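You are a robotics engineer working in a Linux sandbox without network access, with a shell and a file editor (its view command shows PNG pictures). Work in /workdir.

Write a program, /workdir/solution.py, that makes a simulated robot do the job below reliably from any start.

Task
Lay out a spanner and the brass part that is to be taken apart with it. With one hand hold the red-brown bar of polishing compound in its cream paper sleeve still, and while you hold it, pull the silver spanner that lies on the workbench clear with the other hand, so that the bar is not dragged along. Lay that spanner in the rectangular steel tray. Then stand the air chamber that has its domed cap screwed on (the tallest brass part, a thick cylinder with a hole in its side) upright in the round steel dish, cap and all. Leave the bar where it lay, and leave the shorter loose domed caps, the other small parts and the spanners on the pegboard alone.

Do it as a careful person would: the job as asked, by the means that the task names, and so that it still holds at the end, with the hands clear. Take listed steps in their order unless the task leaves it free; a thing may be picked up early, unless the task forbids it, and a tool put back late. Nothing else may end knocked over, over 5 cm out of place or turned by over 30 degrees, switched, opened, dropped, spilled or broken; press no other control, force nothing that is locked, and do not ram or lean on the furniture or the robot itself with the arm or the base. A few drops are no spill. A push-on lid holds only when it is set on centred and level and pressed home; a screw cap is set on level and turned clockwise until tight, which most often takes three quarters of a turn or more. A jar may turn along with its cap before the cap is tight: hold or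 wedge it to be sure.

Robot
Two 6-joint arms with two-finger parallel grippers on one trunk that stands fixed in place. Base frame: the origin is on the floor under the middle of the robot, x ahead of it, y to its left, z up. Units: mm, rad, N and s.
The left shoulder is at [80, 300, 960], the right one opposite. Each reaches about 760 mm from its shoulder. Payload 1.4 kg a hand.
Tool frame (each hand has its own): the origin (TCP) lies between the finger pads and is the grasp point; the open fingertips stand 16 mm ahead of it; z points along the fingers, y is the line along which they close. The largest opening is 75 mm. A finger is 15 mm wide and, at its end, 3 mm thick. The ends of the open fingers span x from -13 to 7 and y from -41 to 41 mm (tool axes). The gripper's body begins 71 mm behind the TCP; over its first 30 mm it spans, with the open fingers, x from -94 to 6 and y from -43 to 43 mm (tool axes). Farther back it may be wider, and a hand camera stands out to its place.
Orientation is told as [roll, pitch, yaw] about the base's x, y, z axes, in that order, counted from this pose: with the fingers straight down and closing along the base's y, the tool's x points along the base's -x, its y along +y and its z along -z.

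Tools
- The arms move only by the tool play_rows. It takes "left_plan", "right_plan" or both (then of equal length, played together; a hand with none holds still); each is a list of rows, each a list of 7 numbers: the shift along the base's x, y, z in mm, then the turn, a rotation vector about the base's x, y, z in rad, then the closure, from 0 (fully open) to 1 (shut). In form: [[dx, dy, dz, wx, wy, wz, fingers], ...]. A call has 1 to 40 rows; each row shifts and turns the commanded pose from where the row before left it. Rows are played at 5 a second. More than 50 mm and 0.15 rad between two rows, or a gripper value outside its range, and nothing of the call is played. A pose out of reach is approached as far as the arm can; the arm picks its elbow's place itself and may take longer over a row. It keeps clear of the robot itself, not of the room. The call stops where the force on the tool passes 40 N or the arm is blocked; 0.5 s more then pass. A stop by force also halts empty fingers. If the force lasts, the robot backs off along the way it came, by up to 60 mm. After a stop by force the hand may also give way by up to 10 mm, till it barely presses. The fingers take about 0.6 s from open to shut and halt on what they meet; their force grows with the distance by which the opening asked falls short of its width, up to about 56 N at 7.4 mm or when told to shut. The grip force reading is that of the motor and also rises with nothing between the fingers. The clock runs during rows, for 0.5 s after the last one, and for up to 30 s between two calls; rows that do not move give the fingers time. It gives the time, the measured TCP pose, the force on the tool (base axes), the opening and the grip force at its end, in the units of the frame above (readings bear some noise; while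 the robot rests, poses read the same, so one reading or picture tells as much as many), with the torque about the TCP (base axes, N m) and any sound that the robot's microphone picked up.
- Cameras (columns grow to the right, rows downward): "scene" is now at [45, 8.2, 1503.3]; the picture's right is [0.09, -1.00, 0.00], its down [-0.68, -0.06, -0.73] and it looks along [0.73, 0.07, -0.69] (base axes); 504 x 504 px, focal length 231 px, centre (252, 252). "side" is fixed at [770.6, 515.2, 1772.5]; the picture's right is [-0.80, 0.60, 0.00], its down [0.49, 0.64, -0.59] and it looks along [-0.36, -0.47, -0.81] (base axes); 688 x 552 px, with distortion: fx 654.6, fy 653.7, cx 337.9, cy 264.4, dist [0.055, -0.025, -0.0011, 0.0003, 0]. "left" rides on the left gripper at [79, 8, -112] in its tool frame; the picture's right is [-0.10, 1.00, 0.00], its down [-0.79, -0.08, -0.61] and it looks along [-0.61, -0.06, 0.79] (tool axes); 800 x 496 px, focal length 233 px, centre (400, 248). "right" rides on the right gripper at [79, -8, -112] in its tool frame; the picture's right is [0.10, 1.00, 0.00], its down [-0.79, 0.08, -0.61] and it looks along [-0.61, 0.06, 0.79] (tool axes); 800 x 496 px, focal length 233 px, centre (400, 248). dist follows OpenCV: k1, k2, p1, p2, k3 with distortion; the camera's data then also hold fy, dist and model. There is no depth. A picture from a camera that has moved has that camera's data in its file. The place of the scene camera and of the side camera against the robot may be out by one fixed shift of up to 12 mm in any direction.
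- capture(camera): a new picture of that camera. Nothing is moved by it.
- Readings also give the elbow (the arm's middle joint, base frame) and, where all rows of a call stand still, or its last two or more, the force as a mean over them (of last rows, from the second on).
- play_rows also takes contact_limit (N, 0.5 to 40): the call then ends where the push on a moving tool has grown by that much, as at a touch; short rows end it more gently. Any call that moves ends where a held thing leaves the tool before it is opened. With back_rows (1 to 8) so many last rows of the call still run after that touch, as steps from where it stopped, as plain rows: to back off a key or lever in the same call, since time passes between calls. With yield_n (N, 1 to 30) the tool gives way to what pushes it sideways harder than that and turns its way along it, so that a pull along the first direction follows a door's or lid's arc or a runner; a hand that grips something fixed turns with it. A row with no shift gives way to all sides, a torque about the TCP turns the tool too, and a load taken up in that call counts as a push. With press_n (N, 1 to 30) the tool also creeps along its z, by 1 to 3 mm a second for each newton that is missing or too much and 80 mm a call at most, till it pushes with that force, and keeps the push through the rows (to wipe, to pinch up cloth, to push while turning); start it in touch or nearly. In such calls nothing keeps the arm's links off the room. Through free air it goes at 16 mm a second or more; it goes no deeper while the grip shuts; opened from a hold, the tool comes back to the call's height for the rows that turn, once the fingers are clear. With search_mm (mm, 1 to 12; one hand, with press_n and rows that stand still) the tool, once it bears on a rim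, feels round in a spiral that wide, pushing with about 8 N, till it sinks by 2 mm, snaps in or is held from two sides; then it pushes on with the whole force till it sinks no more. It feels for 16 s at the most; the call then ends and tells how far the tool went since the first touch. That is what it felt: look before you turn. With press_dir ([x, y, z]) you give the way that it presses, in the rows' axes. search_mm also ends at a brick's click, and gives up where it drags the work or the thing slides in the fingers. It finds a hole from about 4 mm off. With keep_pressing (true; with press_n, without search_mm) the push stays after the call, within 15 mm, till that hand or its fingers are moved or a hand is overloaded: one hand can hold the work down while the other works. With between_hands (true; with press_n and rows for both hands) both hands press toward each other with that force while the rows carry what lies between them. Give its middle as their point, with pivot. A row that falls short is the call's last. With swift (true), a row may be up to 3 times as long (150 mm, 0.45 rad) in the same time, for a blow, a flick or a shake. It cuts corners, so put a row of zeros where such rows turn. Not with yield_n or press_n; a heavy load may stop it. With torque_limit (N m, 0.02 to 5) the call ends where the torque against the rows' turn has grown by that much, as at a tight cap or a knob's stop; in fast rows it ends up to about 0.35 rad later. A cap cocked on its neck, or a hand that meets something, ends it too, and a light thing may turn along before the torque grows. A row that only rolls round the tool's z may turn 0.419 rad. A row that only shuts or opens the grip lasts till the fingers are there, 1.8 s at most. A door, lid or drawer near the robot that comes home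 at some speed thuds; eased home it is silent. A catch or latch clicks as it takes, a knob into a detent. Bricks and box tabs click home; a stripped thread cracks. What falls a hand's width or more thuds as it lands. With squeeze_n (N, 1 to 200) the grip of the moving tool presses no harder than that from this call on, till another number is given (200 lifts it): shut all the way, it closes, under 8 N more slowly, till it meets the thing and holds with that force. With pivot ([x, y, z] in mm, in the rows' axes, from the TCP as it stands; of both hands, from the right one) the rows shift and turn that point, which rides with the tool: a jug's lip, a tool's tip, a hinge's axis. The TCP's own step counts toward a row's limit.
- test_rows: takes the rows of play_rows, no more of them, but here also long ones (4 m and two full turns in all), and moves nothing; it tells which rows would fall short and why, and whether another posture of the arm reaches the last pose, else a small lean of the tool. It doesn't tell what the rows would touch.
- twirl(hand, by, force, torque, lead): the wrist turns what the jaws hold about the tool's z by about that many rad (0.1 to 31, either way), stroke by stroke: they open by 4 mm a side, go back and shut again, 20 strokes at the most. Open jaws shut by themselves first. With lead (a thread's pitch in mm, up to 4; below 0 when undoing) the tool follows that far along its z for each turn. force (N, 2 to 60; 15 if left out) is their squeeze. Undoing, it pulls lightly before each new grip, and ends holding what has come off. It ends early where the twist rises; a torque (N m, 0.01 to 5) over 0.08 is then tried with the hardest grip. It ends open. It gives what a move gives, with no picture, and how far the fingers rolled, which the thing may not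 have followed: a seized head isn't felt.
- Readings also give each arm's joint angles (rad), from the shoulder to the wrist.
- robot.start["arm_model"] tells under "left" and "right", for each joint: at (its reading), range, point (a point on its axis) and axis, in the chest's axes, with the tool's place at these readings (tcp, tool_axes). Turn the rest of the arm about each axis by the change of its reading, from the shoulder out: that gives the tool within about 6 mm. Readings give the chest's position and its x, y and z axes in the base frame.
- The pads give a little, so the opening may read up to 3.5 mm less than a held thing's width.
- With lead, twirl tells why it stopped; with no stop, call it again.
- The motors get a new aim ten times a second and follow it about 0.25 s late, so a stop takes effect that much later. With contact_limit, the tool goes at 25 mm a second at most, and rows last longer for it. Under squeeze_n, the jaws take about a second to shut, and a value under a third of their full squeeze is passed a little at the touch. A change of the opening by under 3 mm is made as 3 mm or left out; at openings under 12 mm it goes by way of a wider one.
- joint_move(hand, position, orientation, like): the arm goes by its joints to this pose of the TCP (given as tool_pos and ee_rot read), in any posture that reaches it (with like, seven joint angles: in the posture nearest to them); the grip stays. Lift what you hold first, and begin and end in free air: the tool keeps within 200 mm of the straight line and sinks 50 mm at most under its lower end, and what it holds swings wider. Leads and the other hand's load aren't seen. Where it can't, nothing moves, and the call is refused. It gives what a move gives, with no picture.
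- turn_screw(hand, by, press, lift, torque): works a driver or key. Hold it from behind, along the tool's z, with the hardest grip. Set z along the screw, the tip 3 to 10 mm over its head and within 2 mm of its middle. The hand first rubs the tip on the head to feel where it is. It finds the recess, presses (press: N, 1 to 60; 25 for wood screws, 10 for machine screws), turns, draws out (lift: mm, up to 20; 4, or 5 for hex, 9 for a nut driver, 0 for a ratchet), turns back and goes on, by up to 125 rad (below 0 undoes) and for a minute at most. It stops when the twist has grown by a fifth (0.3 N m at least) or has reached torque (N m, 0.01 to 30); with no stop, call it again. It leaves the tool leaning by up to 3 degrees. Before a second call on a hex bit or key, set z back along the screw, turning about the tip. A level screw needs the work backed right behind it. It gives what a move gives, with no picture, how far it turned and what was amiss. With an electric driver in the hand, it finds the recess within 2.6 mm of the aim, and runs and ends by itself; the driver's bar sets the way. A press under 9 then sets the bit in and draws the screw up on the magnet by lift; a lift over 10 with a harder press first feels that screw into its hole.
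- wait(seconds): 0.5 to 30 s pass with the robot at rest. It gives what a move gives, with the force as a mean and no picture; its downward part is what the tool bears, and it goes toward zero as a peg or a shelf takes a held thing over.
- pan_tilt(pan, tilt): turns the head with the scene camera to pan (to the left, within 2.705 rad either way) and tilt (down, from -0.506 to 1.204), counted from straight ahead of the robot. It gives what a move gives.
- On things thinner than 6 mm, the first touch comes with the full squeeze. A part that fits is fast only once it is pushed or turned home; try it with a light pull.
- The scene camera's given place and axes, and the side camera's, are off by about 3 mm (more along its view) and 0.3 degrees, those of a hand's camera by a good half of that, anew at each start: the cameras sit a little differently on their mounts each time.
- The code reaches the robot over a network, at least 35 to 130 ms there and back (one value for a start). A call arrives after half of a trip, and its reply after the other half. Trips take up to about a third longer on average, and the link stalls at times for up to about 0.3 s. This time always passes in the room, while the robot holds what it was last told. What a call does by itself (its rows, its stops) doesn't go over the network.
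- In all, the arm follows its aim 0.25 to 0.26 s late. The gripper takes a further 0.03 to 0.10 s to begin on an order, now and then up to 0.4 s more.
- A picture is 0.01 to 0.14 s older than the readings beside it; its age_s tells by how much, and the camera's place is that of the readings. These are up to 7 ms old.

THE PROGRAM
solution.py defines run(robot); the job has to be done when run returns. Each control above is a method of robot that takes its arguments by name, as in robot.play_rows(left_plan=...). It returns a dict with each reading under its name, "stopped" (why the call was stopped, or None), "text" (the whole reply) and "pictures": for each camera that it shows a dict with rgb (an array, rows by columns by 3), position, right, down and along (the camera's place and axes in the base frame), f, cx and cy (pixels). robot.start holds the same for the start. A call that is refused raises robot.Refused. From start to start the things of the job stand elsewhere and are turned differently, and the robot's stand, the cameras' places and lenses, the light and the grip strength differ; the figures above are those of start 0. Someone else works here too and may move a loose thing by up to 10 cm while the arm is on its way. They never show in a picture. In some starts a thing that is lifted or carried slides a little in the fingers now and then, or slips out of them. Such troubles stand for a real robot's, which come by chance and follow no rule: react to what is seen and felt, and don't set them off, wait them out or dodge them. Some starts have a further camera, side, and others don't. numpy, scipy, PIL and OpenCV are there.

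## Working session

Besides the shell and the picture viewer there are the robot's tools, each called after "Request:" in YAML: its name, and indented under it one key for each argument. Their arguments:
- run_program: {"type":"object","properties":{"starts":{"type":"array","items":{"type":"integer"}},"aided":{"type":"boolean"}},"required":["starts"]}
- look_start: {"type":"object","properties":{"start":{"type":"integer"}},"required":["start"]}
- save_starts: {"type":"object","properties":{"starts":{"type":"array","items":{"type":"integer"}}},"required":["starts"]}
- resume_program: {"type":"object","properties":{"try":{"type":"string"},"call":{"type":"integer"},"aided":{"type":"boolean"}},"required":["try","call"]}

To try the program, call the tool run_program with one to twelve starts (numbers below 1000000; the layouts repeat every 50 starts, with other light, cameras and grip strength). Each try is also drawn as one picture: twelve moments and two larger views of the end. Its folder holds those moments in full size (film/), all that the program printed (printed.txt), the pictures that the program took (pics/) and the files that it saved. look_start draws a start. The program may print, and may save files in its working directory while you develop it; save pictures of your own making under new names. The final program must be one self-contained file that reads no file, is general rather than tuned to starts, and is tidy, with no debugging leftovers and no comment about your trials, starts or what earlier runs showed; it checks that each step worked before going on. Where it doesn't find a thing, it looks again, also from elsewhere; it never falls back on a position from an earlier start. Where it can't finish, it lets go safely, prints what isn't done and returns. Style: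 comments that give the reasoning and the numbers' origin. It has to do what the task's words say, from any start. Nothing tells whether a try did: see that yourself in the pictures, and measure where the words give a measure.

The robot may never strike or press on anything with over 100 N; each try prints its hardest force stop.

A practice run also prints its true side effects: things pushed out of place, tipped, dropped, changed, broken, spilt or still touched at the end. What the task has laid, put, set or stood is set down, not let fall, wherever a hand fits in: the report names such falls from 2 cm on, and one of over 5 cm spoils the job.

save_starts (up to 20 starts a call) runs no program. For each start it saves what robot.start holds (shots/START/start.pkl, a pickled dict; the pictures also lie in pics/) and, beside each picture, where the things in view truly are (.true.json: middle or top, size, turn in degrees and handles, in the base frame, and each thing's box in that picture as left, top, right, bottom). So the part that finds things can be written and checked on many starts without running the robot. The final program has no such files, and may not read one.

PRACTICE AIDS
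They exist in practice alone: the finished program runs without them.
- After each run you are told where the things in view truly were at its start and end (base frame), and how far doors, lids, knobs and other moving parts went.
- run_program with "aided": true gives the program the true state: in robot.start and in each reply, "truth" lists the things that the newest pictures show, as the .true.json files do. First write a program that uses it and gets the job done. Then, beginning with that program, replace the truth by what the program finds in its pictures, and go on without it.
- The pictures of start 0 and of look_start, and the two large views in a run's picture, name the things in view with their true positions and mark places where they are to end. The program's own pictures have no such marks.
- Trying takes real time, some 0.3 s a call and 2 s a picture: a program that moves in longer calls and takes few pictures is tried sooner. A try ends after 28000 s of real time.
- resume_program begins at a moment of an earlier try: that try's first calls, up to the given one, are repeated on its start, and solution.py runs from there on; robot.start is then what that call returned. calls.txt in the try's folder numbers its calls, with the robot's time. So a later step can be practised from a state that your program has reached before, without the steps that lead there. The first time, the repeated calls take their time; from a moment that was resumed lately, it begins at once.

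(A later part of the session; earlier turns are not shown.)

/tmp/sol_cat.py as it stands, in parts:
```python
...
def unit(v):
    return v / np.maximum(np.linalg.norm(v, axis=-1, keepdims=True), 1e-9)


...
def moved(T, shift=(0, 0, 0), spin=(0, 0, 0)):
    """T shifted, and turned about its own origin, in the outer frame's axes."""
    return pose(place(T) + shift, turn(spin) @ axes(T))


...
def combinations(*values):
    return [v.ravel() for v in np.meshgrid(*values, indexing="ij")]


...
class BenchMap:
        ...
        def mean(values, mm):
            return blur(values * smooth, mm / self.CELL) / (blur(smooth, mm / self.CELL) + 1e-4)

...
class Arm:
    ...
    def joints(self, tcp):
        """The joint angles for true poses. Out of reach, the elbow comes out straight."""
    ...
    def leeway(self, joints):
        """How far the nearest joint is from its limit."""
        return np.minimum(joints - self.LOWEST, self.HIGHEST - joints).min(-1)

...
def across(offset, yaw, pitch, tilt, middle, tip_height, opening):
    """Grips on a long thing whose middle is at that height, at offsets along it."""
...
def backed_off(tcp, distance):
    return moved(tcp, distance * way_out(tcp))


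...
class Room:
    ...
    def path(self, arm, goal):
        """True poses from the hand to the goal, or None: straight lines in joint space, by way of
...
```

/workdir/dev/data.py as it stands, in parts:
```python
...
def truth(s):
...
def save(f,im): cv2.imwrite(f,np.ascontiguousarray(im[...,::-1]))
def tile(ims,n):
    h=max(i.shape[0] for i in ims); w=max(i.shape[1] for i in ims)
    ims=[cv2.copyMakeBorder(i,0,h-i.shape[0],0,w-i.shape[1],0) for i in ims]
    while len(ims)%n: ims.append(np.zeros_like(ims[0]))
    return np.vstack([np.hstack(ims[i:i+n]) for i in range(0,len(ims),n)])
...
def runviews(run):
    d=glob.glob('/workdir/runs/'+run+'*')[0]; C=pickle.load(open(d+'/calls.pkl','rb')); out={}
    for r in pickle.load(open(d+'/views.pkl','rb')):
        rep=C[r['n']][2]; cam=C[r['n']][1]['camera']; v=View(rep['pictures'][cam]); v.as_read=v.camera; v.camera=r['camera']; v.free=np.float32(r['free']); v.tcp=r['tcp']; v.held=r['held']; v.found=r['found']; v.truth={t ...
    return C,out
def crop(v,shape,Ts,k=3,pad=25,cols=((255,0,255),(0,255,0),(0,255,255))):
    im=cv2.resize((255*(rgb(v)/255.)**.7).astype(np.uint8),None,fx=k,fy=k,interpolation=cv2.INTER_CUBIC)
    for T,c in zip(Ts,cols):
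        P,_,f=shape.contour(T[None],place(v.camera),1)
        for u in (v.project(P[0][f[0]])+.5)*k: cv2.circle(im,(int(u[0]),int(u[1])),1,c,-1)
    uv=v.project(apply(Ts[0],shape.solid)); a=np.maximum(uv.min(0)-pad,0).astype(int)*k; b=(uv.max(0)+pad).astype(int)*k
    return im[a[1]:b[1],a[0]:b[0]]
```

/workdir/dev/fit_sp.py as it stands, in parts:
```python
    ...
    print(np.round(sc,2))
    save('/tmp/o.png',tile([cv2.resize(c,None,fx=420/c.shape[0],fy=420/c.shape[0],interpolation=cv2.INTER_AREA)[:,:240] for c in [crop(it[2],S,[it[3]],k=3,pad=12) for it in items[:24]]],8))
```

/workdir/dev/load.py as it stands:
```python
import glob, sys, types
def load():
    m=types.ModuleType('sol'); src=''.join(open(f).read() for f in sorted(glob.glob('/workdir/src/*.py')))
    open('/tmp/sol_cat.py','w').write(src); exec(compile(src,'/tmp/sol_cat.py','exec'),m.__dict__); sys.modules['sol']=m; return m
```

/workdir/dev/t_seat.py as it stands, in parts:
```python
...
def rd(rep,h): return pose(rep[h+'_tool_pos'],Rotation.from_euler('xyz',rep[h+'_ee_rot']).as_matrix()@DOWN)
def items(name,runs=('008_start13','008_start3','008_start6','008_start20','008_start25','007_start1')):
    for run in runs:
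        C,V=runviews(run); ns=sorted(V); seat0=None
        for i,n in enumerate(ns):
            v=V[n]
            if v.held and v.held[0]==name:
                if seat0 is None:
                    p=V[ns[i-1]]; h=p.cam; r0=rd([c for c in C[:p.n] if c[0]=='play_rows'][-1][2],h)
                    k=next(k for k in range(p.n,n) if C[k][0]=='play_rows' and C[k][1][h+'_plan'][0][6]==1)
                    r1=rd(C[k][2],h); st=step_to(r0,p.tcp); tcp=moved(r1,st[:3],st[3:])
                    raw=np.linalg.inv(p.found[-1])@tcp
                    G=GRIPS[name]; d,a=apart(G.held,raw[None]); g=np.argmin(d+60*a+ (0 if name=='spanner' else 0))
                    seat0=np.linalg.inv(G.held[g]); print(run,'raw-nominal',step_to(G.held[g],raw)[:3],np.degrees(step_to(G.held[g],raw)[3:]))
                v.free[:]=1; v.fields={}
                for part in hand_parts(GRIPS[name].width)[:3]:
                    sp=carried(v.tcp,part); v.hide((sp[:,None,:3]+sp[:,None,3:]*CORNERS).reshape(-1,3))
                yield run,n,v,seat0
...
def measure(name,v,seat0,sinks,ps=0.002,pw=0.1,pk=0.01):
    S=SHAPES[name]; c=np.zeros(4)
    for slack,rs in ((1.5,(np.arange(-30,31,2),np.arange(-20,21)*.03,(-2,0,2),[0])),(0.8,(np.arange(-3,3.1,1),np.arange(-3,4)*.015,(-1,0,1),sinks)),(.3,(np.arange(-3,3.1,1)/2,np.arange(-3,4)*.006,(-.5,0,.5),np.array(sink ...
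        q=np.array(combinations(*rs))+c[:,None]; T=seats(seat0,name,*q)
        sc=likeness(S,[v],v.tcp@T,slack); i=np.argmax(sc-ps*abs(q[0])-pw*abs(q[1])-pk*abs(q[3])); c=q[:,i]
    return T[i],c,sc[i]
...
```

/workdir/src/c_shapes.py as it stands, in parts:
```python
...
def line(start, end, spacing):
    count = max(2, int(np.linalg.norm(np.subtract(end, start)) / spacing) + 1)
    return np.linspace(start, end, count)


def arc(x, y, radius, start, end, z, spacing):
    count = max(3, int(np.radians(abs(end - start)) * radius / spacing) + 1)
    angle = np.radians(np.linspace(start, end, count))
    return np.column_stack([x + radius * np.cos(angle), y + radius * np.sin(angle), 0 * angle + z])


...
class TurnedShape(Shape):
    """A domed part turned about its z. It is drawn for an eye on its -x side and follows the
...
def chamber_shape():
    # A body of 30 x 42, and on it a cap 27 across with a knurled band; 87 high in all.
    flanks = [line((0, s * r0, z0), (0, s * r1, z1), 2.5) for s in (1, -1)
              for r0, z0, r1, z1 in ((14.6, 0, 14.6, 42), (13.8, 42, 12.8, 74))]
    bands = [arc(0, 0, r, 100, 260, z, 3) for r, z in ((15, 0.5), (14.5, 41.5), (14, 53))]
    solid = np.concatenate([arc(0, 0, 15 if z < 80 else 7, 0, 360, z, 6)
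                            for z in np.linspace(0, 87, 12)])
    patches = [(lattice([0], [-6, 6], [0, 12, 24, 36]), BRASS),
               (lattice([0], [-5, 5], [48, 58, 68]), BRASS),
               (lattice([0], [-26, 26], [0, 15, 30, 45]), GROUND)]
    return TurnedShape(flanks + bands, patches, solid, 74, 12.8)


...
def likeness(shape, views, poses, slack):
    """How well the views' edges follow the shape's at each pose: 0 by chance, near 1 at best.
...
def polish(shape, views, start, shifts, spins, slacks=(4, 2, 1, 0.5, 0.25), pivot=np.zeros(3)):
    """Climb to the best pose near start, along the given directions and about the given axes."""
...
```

```bash
cd /workdir && export OMP_NUM_THREADS=1 OPENBLAS_NUM_THREADS=1 && cat > /tmp/a.py <<'E'
import sys; sys.path.insert(0,'dev')
from t_plan import *
import sol
arms=[Arm(R,h) for h in HANDS]
offset,yaw,pitch,tilt,sw=combinations(np.linspace(-45,45,7),(0,180),np.arange(-24,57,8),(-12,-6,0,6,12),np.arange(-50,51,5))
P=across(offset,yaw+sw,pitch,tilt,4,0,20)
for s in range(30):
    try: T=truth(s)
    except Exception as e: print(s,e); continue
    sp=T['spanner']; o='%2d sp(%3.0f,%4.0f) yaw%4.0f bar(%3.0f,%3.0f) y%4.0f tray(%3.0f,%4.0f)'%(sp[0,3],sp[1,3],(np.degrees(np.arctan2(sp[1,0],sp[0,0]))+90)%180-90,T['bar'][0,3],T['bar'][1,3],(np.degrees(np.arctan2(T['bar'][1,0],T['bar'][0,0]))+90)%180-90,T['tray'][0,3],T['tray'][1,3])
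    for arm in arms[::-1]:
        tc=sp@P; lw=arm.leeway(arm.joints(np.stack([tc,backed_off(tc,55),moved(tc,45*UP)]))).min(0)>0.02
        o+=' | '+arm.hand[0]
        for tl,pm in ((0,32),(0,48),(6,32),(6,48),(12,48)):
            m=lw&(abs(tilt)<=tl)&(pitch<=pm); o+=' %2d'%(abs(sw[m]).min() if m.any() else 99)
    print(o)
E
python /tmp/a.py
```

```text
Traceback (most recent call last):
  File "/tmp/a.py", line 10, in <module>
    sp=T['spanner']; o='%2d sp(%3.0f,%4.0f) yaw%4.0f bar(%3.0f,%3.0f) y%4.0f tray(%3.0f,%4.0f)'%(sp[0,3],sp[1,3],(np.degrees(np.arctan2(sp[1,0],sp[0,0]))+90)%180-90,T['bar'][0,3],T['bar'][1,3],(np.degrees(np.arctan2(T['bar'][1,0],T['bar'][0,0]))+90)%180-90,T['tray'][0,3],T['tray'][1,3])
                       ~~~~~~~~~~~~~~~~~~~~~~~~~~~~~~~~~~~~~~~~~~~~~~~~~~~~~~~~~~~~~~~~~~~~~~~~^~~~~~~~~~~~~~~~~~~~~~~~~~~~~~~~~~~~~~~~~~~~~~~~~~~~~~~~~~~~~~~~~~~~~~~~~~~~~~~~~~~~~~~~~~~~~~~~~~~~~~~~~~~~~~~~~~~~~~~~~~~~~~~~~~~~~~~~~~~~~~~~~~~~~~~~~~~~~~~~~~~~~~~~~~~~~~~~~~~~~~~~~~~~~~~~
TypeError: not enough arguments for format string
```

```bash
cd /workdir && export OMP_NUM_THREADS=1 OPENBLAS_NUM_THREADS=1 && sed -i "s/bar(%3.0f,%3.0f) y%4.0f tray(%3.0f,%4.0f)'%(sp/bar(%3.0f,%3.0f) y%4.0f tray(%3.0f,%4.0f)'%(s,sp/" /tmp/a.py && python /tmp/a.py
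```

```text
 0 sp(625, -85) yaw -43 bar(562, 51) y -15 tray(620,-289) | r 99 20 45 10  0 | l 99  0 99  0  0
 1 sp(387,  -8) yaw  86 bar(508,139) y -12 tray(526,-232) | r  0  0  0  0  0 | l  0  0  0  0  0
 2 sp(416, -35) yaw -25 bar(584, 38) y  66 tray(432,-268) | r  0  0  0  0  0 | l  0  0  0  0  0
 3 sp(465, -43) yaw  17 bar(497, 98) y  43 tray(425,-311) | r  0  0  0  0  0 | l  0  0  0  0  0
 4 sp(399, -21) yaw -84 bar(515,117) y  11 tray(506,-273) | r  0  0  0  0  0 | l  0  0  0  0  0
 5 sp(426,  71) yaw  73 bar(552, 99) y -62 tray(430,-122) | r  0  0  0  0  0 | l  0  0  0  0  0
 6 sp(600,-175) yaw  -8 bar(536,119) y  13 tray(452,-328) | r  0  0  0  0  0 | l 99 99 99 99 99
 7 sp(467, -93) yaw  11 bar(407, 17) y -29 tray(534,-305) | r  0  0  0  0  0 | l  0  0  0  0  0
 8 sp(411, -76) yaw  82 bar(594,-82) y -74 tray(533,-304) | r  0  0  0  0  0 | l  0  0  0  0  0
 9 sp(509,-173) yaw  22 bar(564,-40) y  42 tray(438,-449) | r  0  0  0  0  0 | l 99 45 99 35 25
10 sp(599,  -7) yaw  86 bar(407, 21) y  44 tray(540,-236) | r 99 10 99  5  0 | l 99 25 99 15  5
11 sp(418,  41) yaw   4 bar(580,-12) y -64 tray(473,-245) | r  0  0  0  0  0 | l  0  0  0  0  0
12 sp(467, -22) yaw  84 bar(598,-90) y  72 tray(611,-304) | r  0  0  0  0  0 | l  0  0  0  0  0
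13 sp(611, -91) yaw  28 bar(537, 67) y   4 tray(607,-264) | r  0  0  0  0  0 | l 99 99 99 45 35
14 sp(430, -60) yaw  24 bar(441,164) y -80 tray(463,-247) | r  0  0  0  0  0 | l  0  0  0  0  0
15 sp(444, -41) yaw -19 bar(417,206) y  40 tray(415,-281) | r  0  0  0  0  0 | l  0  0  0  0  0
16 sp(432,  56) yaw  84 bar(631, 50) y  35 tray(544,-204) | r  0  0  0  0  0 | l  0  0  0  0  0
17 sp(401, -12) yaw -60 bar(597,-46) y  40 tray(596,-205) | r  0  0  0  0  0 | l  0  0  0  0  0
18 sp(395, -19) yaw -76 bar(424,152) y  38 tray(461,-288) | r  0  0  0  0  0 | l  0  0  0  0  0
19 sp(580, -75) yaw  41 bar(485, 57) y   3 tray(524,-278) | r  0  0  0  0  0 | l 99 50 99 40 30
20 sp(547,-141) yaw  53 bar(460, 43) y  54 tray(461,-370) | r  0  0  0  0  0 | l 99 99 99 99 50
21 sp(527,-115) yaw   9 bar(351, 96) y -53 tray(470,-317) | r  0  0  0  0  0 | l 99 10 99  0  0
22 sp(642, -95) yaw  -6 bar(451,106) y  85 tray(475,-404) | r  5  0  0  0  0 | l 99 99 99 99  5
23 sp(562,-127) yaw -59 bar(464, 34) y  62 tray(543,-319) | r 15 10  5  0  0 | l 99  0 99  0  0
24 sp(461, -32) yaw -89 bar(414,145) y -77 tray(519,-291) | r  0  0  0  0  0 | l  0  0  0  0  0
25 sp(532, -32) yaw -29 bar(394,173) y  41 tray(538,-225) | r  0  0  0  0  0 | l  0  0  0  0  0
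26 sp(428, -45) yaw -86 bar(516, 49) y -69 tray(448,-329) | r  0  0  0  0  0 | l  0  0  0  0  0
27 sp(578, -50) yaw -18 bar(483,166) y -28 tray(528,-193) | r  0  0  0  0  0 | l  5  0  0  0  0
28 sp(520, -82) yaw  27 bar(437, 75) y  72 tray(503,-346) | r  0  0  0  0  0 | l 99 20 15 10  5
29 sp(581, -66) yaw  49 bar(486,114) y -89 tray(473,-291) | r  0  0  0  0  0 | l 99 99 99 45 35
```

```bash
cd /workdir && export OMP_NUM_THREADS=1 OPENBLAS_NUM_THREADS=1 && cat > /tmp/a.py <<'E'
import sys; sys.path.insert(0,'dev')
from data import *
for run in ('008_start6','008_start25','008_start3','008_start20'):
    C,V=runviews(run); last=None
    for n,v in V.items():
        t=v.truth.get('steel parts tray'); s=v.truth.get('13 mm spanner')
        if t and v.cam=='right': print(run,n,t['centre'],t['yaw'],'sp',s and (s['centre'],s['yaw'],s['tilt']))
E
python /tmp/a.py; sed -n '/pull_clear/,/let_go/p' runs/008_start25/log.txt | cut -c1-170
```

```text
008_start6 10 [452.0, -328.0, 891.0] -95.0 sp ([600.0, -175.0, 884.0], 172.0, 1)
008_start6 36 [449.0, -336.0, 891.0] -93.0 sp ([511.0, -259.0, 925.0], 171.0, 1)
008_start6 38 [449.0, -336.0, 891.0] -93.0 sp ([450.0, -322.0, 940.0], 115.0, 2)
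008_start6 45 [449.0, -336.0, 891.0] -93.0 sp ([447.0, -333.0, 916.0], 118.0, 1)
008_start6 54 [448.0, -334.0, 891.0] -92.0 sp ([449.0, -334.0, 888.0], 118.0, 1)
008_start6 58 [446.0, -335.0, 891.0] -92.0 sp ([448.0, -335.0, 888.0], 118.0, 1)
008_start25 10 [538.0, -225.0, 891.0] -172.0 sp ([532.0, -32.0, 884.0], -29.0, 1)
008_start25 25 [538.0, -225.0, 891.0] -172.0 sp ([532.0, -32.0, 884.0], -29.0, 1)
008_start25 29 [538.0, -225.0, 891.0] -172.0 sp ([532.0, -32.0, 884.0], -29.0, 1)
008_start25 38 [537.0, -231.0, 891.0] -175.0 sp ([573.0, -146.0, 925.0], -14.0, 4)
008_start25 40 [537.0, -231.0, 891.0] -175.0 sp ([544.0, -225.0, 953.0], 39.0, 2)
008_start25 45 [537.0, -231.0, 891.0] -175.0 sp ([539.0, -231.0, 915.0], 36.0, 2)
008_start25 53 [537.0, -231.0, 891.0] -175.0 sp ([538.0, -232.0, 888.0], 36.0, 1)
008_start25 57 [537.0, -231.0, 891.0] -175.0 sp ([538.0, -232.0, 888.0], 36.0, 1)
008_start3 10 [425.0, -311.0, 891.0] -105.0 sp ([465.0, -43.0, 884.0], -163.0, 1)
008_start3 38 [425.0, -311.0, 891.0] -105.0 sp ([463.0, -167.0, 924.0], -164.0, 1)
008_start3 40 [425.0, -311.0, 891.0] -105.0 sp ([428.0, -313.0, 946.0], -137.0, 1)
008_start3 43 [425.0, -311.0, 891.0] -105.0 sp ([425.0, -314.0, 915.0], -136.0, 1)
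008_start3 51 [425.0, -311.0, 891.0] -105.0 sp ([426.0, -312.0, 888.0], -135.0, 1)
008_start3 55 [422.0, -305.0, 891.0] -105.0 sp ([423.0, -307.0, 888.0], -135.0, 1)
008_start20 10 [461.0, -370.0, 891.0] -78.0 sp ([547.0, -141.0, 884.0], 53.0, 1)
008_start20 26 [461.0, -370.0, 891.0] -78.0 sp ([547.0, -141.0, 884.0], 53.0, 1)
008_start20 29 [461.0, -370.0, 891.0] -78.0 sp ([547.0, -141.0, 884.0], 53.0, 1)
008_start20 38 [461.0, -370.0, 891.0] -78.0 sp ([573.0, -213.0, 926.0], 54.0, 2)
008_start20 40 [461.0, -370.0, 891.0] -78.0 sp ([461.0, -363.0, 932.0], -46.0, 1)
008_start20 44 [461.0, -370.0, 891.0] -78.0 sp ([458.0, -366.0, 917.0], -47.0, 2)
008_start20 53 [464.0, -370.0, 891.0] -76.0 sp ([463.0, -367.0, 888.0], -46.0, 1)
008_start20 57 [464.0, -370.0, 891.0] -76.0 sp ([463.0, -368.0, 888.0], -46.0, 1)
  73s pull_clear right
   #36 r n12 d[  45.9 -110.9   45. ] -> [ 569.3 -148.2  907.8] F[ 0.6  0.6 -1.7] op12.5 g34  
   #37 r n4 d[ 0.  0. 31.] -> [ 569.  -149.1  939.1] F[-0.8  0.6 -1.9] op12.5 g35  
  view #38 right match 0.78 shift [-1.8  3.2  4. ] spin [ 0.5 -2.4 -0.8] load [ 568.1 -149.3  926.4] tilt[-4.7 -2.5] score 0.28 seat [ 8.8 -2.3 14.5] true [ 573. -146.  9
  82s put right
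  82s travel right [ 536.1 -224.7  950.7]
   #39 r n11 d[-31.1 -78.8   7.5] -> [ 540.5 -232.   963.4] F[-1.5  0.6  0.5] op12.5 g35  
  view #40 right match 0.57 shift [-1.5 -1.   6.4] spin [ 0.2 -1.8 -1. ] load [ 544.1 -227.9  953. ] tilt[1.2 1.1] score 0.27 seat [ 5.9  0.6 17.3] true [ 544. -225.  953
  look tray [ 539.3 -231.9  880. ] 4.9 edge 0.77 col 0.78 true [ 537. -231.  891.] -175
   #41 r n2 d[-4.  -2.6  0. ] -> [ 535.4 -234.9  951.4] F[ 4.2 -0.9 -0.5] op12.5 g34  
   #42 r n4 d[  0.2  -0.4 -20. ] -> [ 536.2 -234.4  933.8] F[ 4.8 -0.5  0.4] op12.5 g34  
   #43 r n2 d[-0.6 -0.9 -9.2] -> [ 535.7 -234.2  926.7] F[ 3.8 -0.7  0.2] op12.5 g35  
   #44 r n2 d[-0.1 -1.1 -2.1] -> [ 535.4 -234.7  925.8] F[ 1.1 -0.4 -1.1] op12.5 g35  
  descended to +31.2 (until 30), off line 0.6
  view #45 right match 0.48 shift [-0.8 -4.1  6.3] spin [ 0.4 -1.9 -1.4] load [ 544.7 -230.9  915.1] tilt[4.4 0. ] score 0.28 seat [ 1.6  0.8 21.2] true [ 539. -231.  915
  look tray [ 538.4 -233.1  880. ] 4.4 edge 0.70 col 1.00 true [ 537. -231.  891.] -175
   #46 r n2 d[-4.1 -1.2  0. ] -> [ 531.7 -235.7  927.4] F[-6.8 -0.4 -2.2] op12.5 g34  
   #47 r n2 d[-1.2 -0.4  0. ] -> [ 529.4 -236.1  927.1] F[-5.2 -0.2 -2. ] op12.5 g34  
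   #48 r n3 d[  0.9  -0.1 -15.7] -> [ 531.2 -236.5  916.8] F[-0.8 -0.8  1.3] op12.5 g35  
   #49 r n3 d[ -0.9   0.3 -10.6] -> [ 530.5 -236.8  905.9] F[ 0.  -0.2  0.2] op12.5 g35  
   #50 r n2 d[-0.2  0.6 -5.1] -> [ 530.9 -236.   901.6] F[-1.  -1.   0.2] op12.5 g35  
   #51 r n2 d[-0.6 -0.2 -5. ] -> [ 532.6 -235.8  899.2] F[ 1.4 -0.3  2.2] op12.5 g34  
   #52 r n2 d[-2.3 -0.4 -5. ] -> [ 534.4 -235.7  898.6] F[ 3.2 -0.2  5.1] op12.5 g34  
  descended to +2.9 (until -15), off line 4.2
  view #53 right match 0.38 shift [-0.8 -4.1  6.3] spin [ 0.4 -1.9 -1.4] load [ 538.4 -239.8  887. ] tilt[-1.8 -0.7] score 0.35 seat [ 8.  -2.6 16.6] true [ 538. -232.  8
  look tray [ 537.9 -233.3  880. ] 4.8 edge 0.67 col 0.89 true [ 537. -231.  891.] -175
 109s let_go right spanner
```

```bash
cd /workdir && export OMP_NUM_THREADS=1 OPENBLAS_NUM_THREADS=1 && cat > dev/fit_ch.py <<'E'
import sys; sys.path.insert(0,'dev')
from t_seat import *
P0=dict(rf=15,zf0=0.3,zf1=3,rb=14.6,zj=41.5,rj=14.5,rc0=13.6,zk0=49,zk1=53,rk=14,rc1=13.2,rc2=12.8,zd=74,rd=12.8)
def mk(p):
    fl=[line((0,s*r0,z0),(0,s*r1,z1),2.5) for s in (1,-1) for r0,z0,r1,z1 in ((p['rb'],2,p['rb'],42),(p['rc0'],42,p['rc2'],74))]
    bands=[arc(0,0,r,100,260,z,3) for r,z in ((p['rf'],p['zf0']),(p['rf'],p['zf1']),(p['rj'],p['zj']),(p['rk'],p['zk0']),(p['rk'],p['zk1']))]
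    S=SHAPES['chamber']; return TurnedShape(fl+bands,S.patches,S.solid,p['zd'],p['rd'])
its=[]
for run in ('008_start13','008_start3','008_start6','008_start20','008_start25','007_start1'):
    C,V=runviews(run); ns=sorted(V); h=[n for n in ns if V[n].held and V[n].held[0]=='chamber']; i=ns.index(h[0])
    for n in ns[i-2:i]:
        if (run,n)!=('008_start13',73): its.append([run,n,V[n],V[n].found[-1]])
p=dict(P0)
def rep(S):
    sc=[]
    for it in its: it[3],s=polish(S,[it[2]],it[3],(EX,EY,UP),[],(1,.5,.25)); sc.append(s)
    return sc
print(np.round(rep(SHAPES['chamber']),2))
def tot(p):
    S=mk(p); return np.mean([likeness(S,[it[2]],it[3][None],.25)[0] for it in its])
for rnd in range(4):
    rep(mk(p)); best=tot(p)
    for k in p:
        if k in ('rb','zf0'): continue
        for d in (.7,-.7,.25,-.25):
            for _ in range(4):
                q=dict(p); q[k]+=d; s=tot(q)
                if s>best: p,best=q,s
                else: break
    print('%.3f'%best,{k:round(float(x),2) for k,x in p.items()})
S=mk(p); print(np.round(rep(S),2),[round(it[3][2,3]-880,1) for it in its])
save('/tmp/o.png',tile([cv2.resize(c,None,fx=520/c.shape[0],fy=520/c.shape[0],interpolation=cv2.INTER_AREA)[:,:300] for c in [crop(it[2],S,[it[3]],k=4,pad=12) for it in its]],6))
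E
python dev/fit_ch.py
```

```text
[0.5  0.5  0.45 0.49 0.47 0.46 0.48 0.39 0.5  0.42 0.49]
0.507 {'rf': 15.0, 'zf0': 0.3, 'zf1': 3.25, 'rb': 14.6, 'zj': 41.5, 'rj': 14.05, 'rc0': 12.45, 'zk0': 49.0, 'zk1': 52.05, 'rk': 13.8, 'rc1': 13.2, 'rc2': 12.55, 'zd': 74.7, 'rd': 13.05}
0.525 {'rf': 15.0, 'zf0': 0.3, 'zf1': 3.25, 'rb': 14.6, 'zj': 41.75, 'rj': 14.05, 'rc0': 12.45, 'zk0': 49.0, 'zk1': 52.05, 'rk': 13.8, 'rc1': 13.2, 'rc2': 12.55, 'zd': 74.7, 'rd': 13.05}
0.525 {'rf': 15.0, 'zf0': 0.3, 'zf1': 3.25, 'rb': 14.6, 'zj': 41.75, 'rj': 14.05, 'rc0': 12.45, 'zk0': 49.0, 'zk1': 52.05, 'rk': 13.8, 'rc1': 13.2, 'rc2': 12.55, 'zd': 74.7, 'rd': 13.3}
0.529 {'rf': 15.0, 'zf0': 0.3, 'zf1': 3.25, 'rb': 14.6, 'zj': 41.75, 'rj': 14.05, 'rc0': 12.45, 'zk0': 49.0, 'zk1': 52.05, 'rk': 13.8, 'rc1': 13.2, 'rc2': 12.55, 'zd': 74.7, 'rd': 13.3}
[0.58 0.54 0.52 0.54 0.56 0.56 0.53 0.44 0.53 0.48 0.54] [np.float64(0.9), np.float64(1.1), np.float64(0.9), np.float64(2.6), np.float64(1.2), np.float64(1.4), np.float64(1.0), np.float64(0.2), np.float64(-0.9), np.float64(0.7), np.float64(0.5)]
```

View /tmp/o.png

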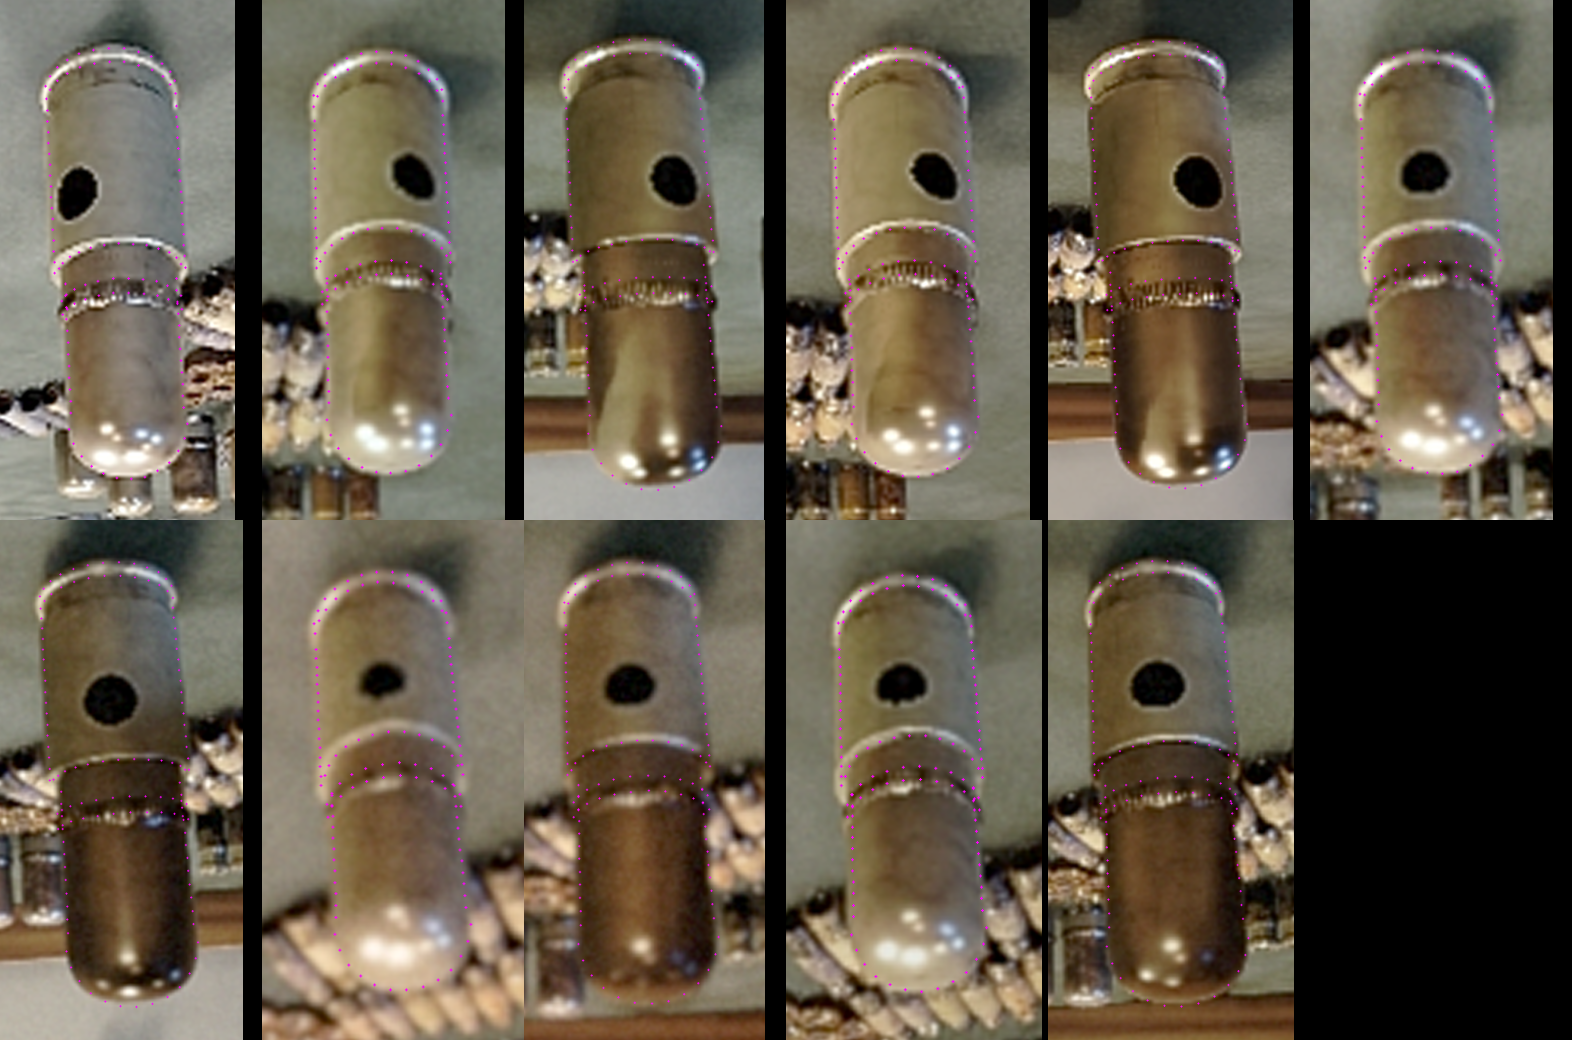

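```bash
cd /workdir && export OMP_NUM_THREADS=1 OPENBLAS_NUM_THREADS=1 && python - <<'E'
s=open('src/c_shapes.py').read()
s=s.replace('''    # A body of 30 x 42, and on it a cap 27 across with a knurled band; 87 high in all.
    flanks = [line((0, s * r0, z0), (0, s * r1, z1), 2.5) for s in (1, -1)
              for r0, z0, r1, z1 in ((14.6, 0, 14.6, 42), (13.8, 42, 12.8, 74))]
    bands = [arc(0, 0, r, 100, 260, z, 3) for r, z in ((15, 0.5), (14.5, 41.5), (14, 53))]
''','''    # A body of 30 x 42 with a flange at its foot, and on it a cap 25 across with a knurled band;
    # 87 high in all.
    flanks = [line((0, s * r, z0), (0, s * r, z1), 2.5) for s in (1, -1)
              for r, z0, z1 in ((14.6, 2, 42), (12.5, 42, 74))]
    bands = [arc(0, 0, r, 100, 260, z, 3)
             for r, z in ((15, 0.5), (15, 3.5), (14.2, 42), (13.8, 49.5), (13.8, 52.5))]
''').replace("solid, 74, 12.8)","solid, 74.5, 13)")
open('src/c_shapes.py','w').write(s)
E
cat > /tmp/a.py <<'E'
import sys; sys.path.insert(0,'dev')
from t_seat import *
for run,n,v,seat0 in items('chamber'):
    t=v.truth.get('air chamber'); t2=v.truth.get('domed cap'); ax=unit(np.array(t2['centre'])-t['centre'])
    o='%s %d'%(run,n)
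    for lab in ('mask','bare'):
        if lab=='bare': v.free[2:-2,2:-2]=1; v.fields={}
        for pw in (.1,.5):
            T,c,s=measure('chamber',v,seat0,[-2,-1,0,1,2],pw=pw); W=v.tcp@T
            o+=' | %s %.2f dz%3.0f ang%3.0f c%s'%(lab,s,W[2,3]+21*W[2,2]-t['centre'][2],np.degrees(np.arccos(W[:3,2]@ax)),np.round(c*[1,57,1,1],0))
    print(o)
E
python /tmp/a.py
```

```text
008_start13 raw-nominal [ 0.29  0.08 -1.79] [ 0.22 -0.07 -0.13]
008_start13 85 | mask 0.22 dz -4 ang  7 c[-2. -7.  0.  0.] | mask 0.22 dz -5 ang  1 c[-3. -1. -2. -1.] | bare 0.27 dz -6 ang  3 c[-4.  3.  1.  0.] | bare 0.26 dz -6 ang  2 c[-4.  1.  1.  0.]
008_start13 90 | mask 0.23 dz -1 ang  1 c[-3. -2. -2. -0.] | mask 0.24 dz -2 ang  0 c[-4.  0. -2. -2.] | bare 0.24 dz -3 ang  5 c[-4.  5.  1. -0.] | bare 0.25 dz -2 ang  1 c[-4.  1.  2. -1.]
008_start13 97 | mask 0.18 dz -6 ang  1 c[-8.  0.  0.  0.] | mask 0.18 dz -6 ang  1 c[-8.  0.  0.  0.] | bare 0.16 dz  1 ang  6 c[-2. -5.  0.  0.] | bare 0.16 dz -5 ang  1 c[-8.  0.  2.  0.]
008_start3 raw-nominal [ 0.84  2.66 -0.28] [0.36 0.08 0.17]
008_start3 78 | mask 0.38 dz  1 ang  2 c[ 1.  2. -3.  0.] | mask 0.39 dz  2 ang  1 c[ 2.  0. -3.  1.] | bare 0.35 dz  2 ang  1 c[ 2. -1. -3.  3.] | bare 0.34 dz  2 ang  1 c[ 2.  0. -4.  2.]
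008_start3 82 | mask 0.40 dz  0 ang  3 c[ 0.  2. -4. -0.] | mask 0.40 dz  1 ang  2 c[ 1.  0. -4.  0.] | bare 0.29 dz -1 ang 17 c[ -2. -18.  -3.   0.] | bare 0.36 dz  2 ang  2 c[ 2. -2. -4.  2.]
008_start3 89 | mask 0.41 dz  0 ang  4 c[ 0.  3. -4.  0.] | mask 0.41 dz  1 ang  1 c[ 1.  0. -3.  0.] | bare 0.33 dz -3 ang 26 c[-4. 26. -2.  0.] | bare 0.34 dz  1 ang  1 c[ 2.  0. -4.  2.]
008_start6 raw-nominal [-1.65 -0.29 -3.41] [ 0.11  0.3  -0.2 ]
008_start6 79 | mask 0.27 dz  0 ang  3 c[2. 4. 0. 0.] | mask 0.27 dz  2 ang  0 c[4. 0. 0. 0.] | bare 0.38 dz  3 ang  2 c[ 5. -1.  0.  2.] | bare 0.38 dz  3 ang  2 c[ 5. -1.  0.  2.]
008_start6 82 | mask 0.28 dz  1 ang  1 c[ 4.  1. -0.  0.] | mask 0.27 dz  1 ang  1 c[ 4.  0. -0.  0.] | bare 0.38 dz  2 ang  1 c[ 5.  0. -0.  2.] | bare 0.38 dz  2 ang  1 c[ 5.  0. -0.  2.]
008_start6 88 | mask 0.56 dz  2 ang  3 c[-27.   9.   0.   2.] | mask 0.56 dz  2 ang  3 c[-27.   9.   0.   2.] | bare 0.39 dz  2 ang  3 c[-28.  10.   0.   0.] | bare 0.40 dz  2 ang  4 c[-27.   8.   0.   2.]
008_start20 raw-nominal [-2.32  0.8  -2.46] [-0.19  0.77 -0.4 ]
008_start20 78 | mask 0.30 dz  1 ang  1 c[ 4.  0.  2. -1.] | mask 0.30 dz  1 ang  0 c[ 4.  0.  2. -1.] | bare 0.31 dz  2 ang  1 c[ 4. -1.  1.  0.] | bare 0.30 dz  2 ang  0 c[4. 0. 2. 0.]
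008_start20 82 | mask 0.25 dz  0 ang  3 c[ 3.  2.  2. -3.] | mask 0.23 dz  2 ang  0 c[ 4. -1.  2.  0.] | bare 0.32 dz  1 ang 22 c[  4. -23.   0.   0.] | bare 0.31 dz  1 ang  1 c[4. 0. 1. 0.]
008_start20 90 | mask 0.28 dz -1 ang 13 c[ 1. 11. -3.  0.] | mask 0.23 dz  1 ang  2 c[4. 0. 2. 0.] | bare 0.29 dz  0 ang 17 c[  2. -19.   0.  -1.] | bare 0.31 dz  1 ang  2 c[4. 0. 1. 0.]
008_start25 raw-nominal [0.86 1.36 0.05] [ 0.09 -0.42 -0.04]
008_start25 79 | mask 0.40 dz  1 ang  1 c[-0. -4. -2.  0.] | mask 0.42 dz -1 ang  2 c[-2. -0. -2. -3.] | bare 0.31 dz  1 ang  1 c[-0. -3. -3.  0.] | bare 0.30 dz -1 ang  2 c[-2. -0. -3. -2.]
008_start25 84 | mask 0.48 dz  1 ang  1 c[-1. -2. -2.  0.] | mask 0.48 dz  1 ang  0 c[-1. -2. -2.  0.] | bare 0.38 dz  1 ang  1 c[-0. -3. -2.  0.] | bare 0.37 dz  1 ang  1 c[-1. -2. -2.  0.]
008_start25 91 | mask 0.45 dz -1 ang  2 c[-2. -1. -2. -2.] | mask 0.45 dz -1 ang  2 c[-2. -1. -2. -2.] | bare 0.35 dz  0 ang  0 c[-0. -3. -2.  0.] | bare 0.33 dz  0 ang  1 c[-0. -2. -2.  0.]
007_start1 raw-nominal [-0.13  0.68  0.82] [ 0.08 -0.18  0.1 ]
007_start1 83 | mask 0.36 dz -3 ang 15 c[ -4. -14.  -2.   0.] | mask 0.45 dz  0 ang  1 c[-0. -0. -2.  0.] | bare 0.37 dz  2 ang  4 c[ 1. -3. -2.  2.] | bare 0.34 dz  0 ang  2 c[-0. -1. -2.  0.]
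007_start1 88 | mask 0.45 dz  0 ang  1 c[-0.  1. -1.  0.] | mask 0.45 dz  0 ang  1 c[-0.  1. -1.  0.] | bare 0.37 dz  1 ang  0 c[ 0.  0. -2.  2.] | bare 0.36 dz  1 ang  0 c[ 0.  0. -2.  2.]
```

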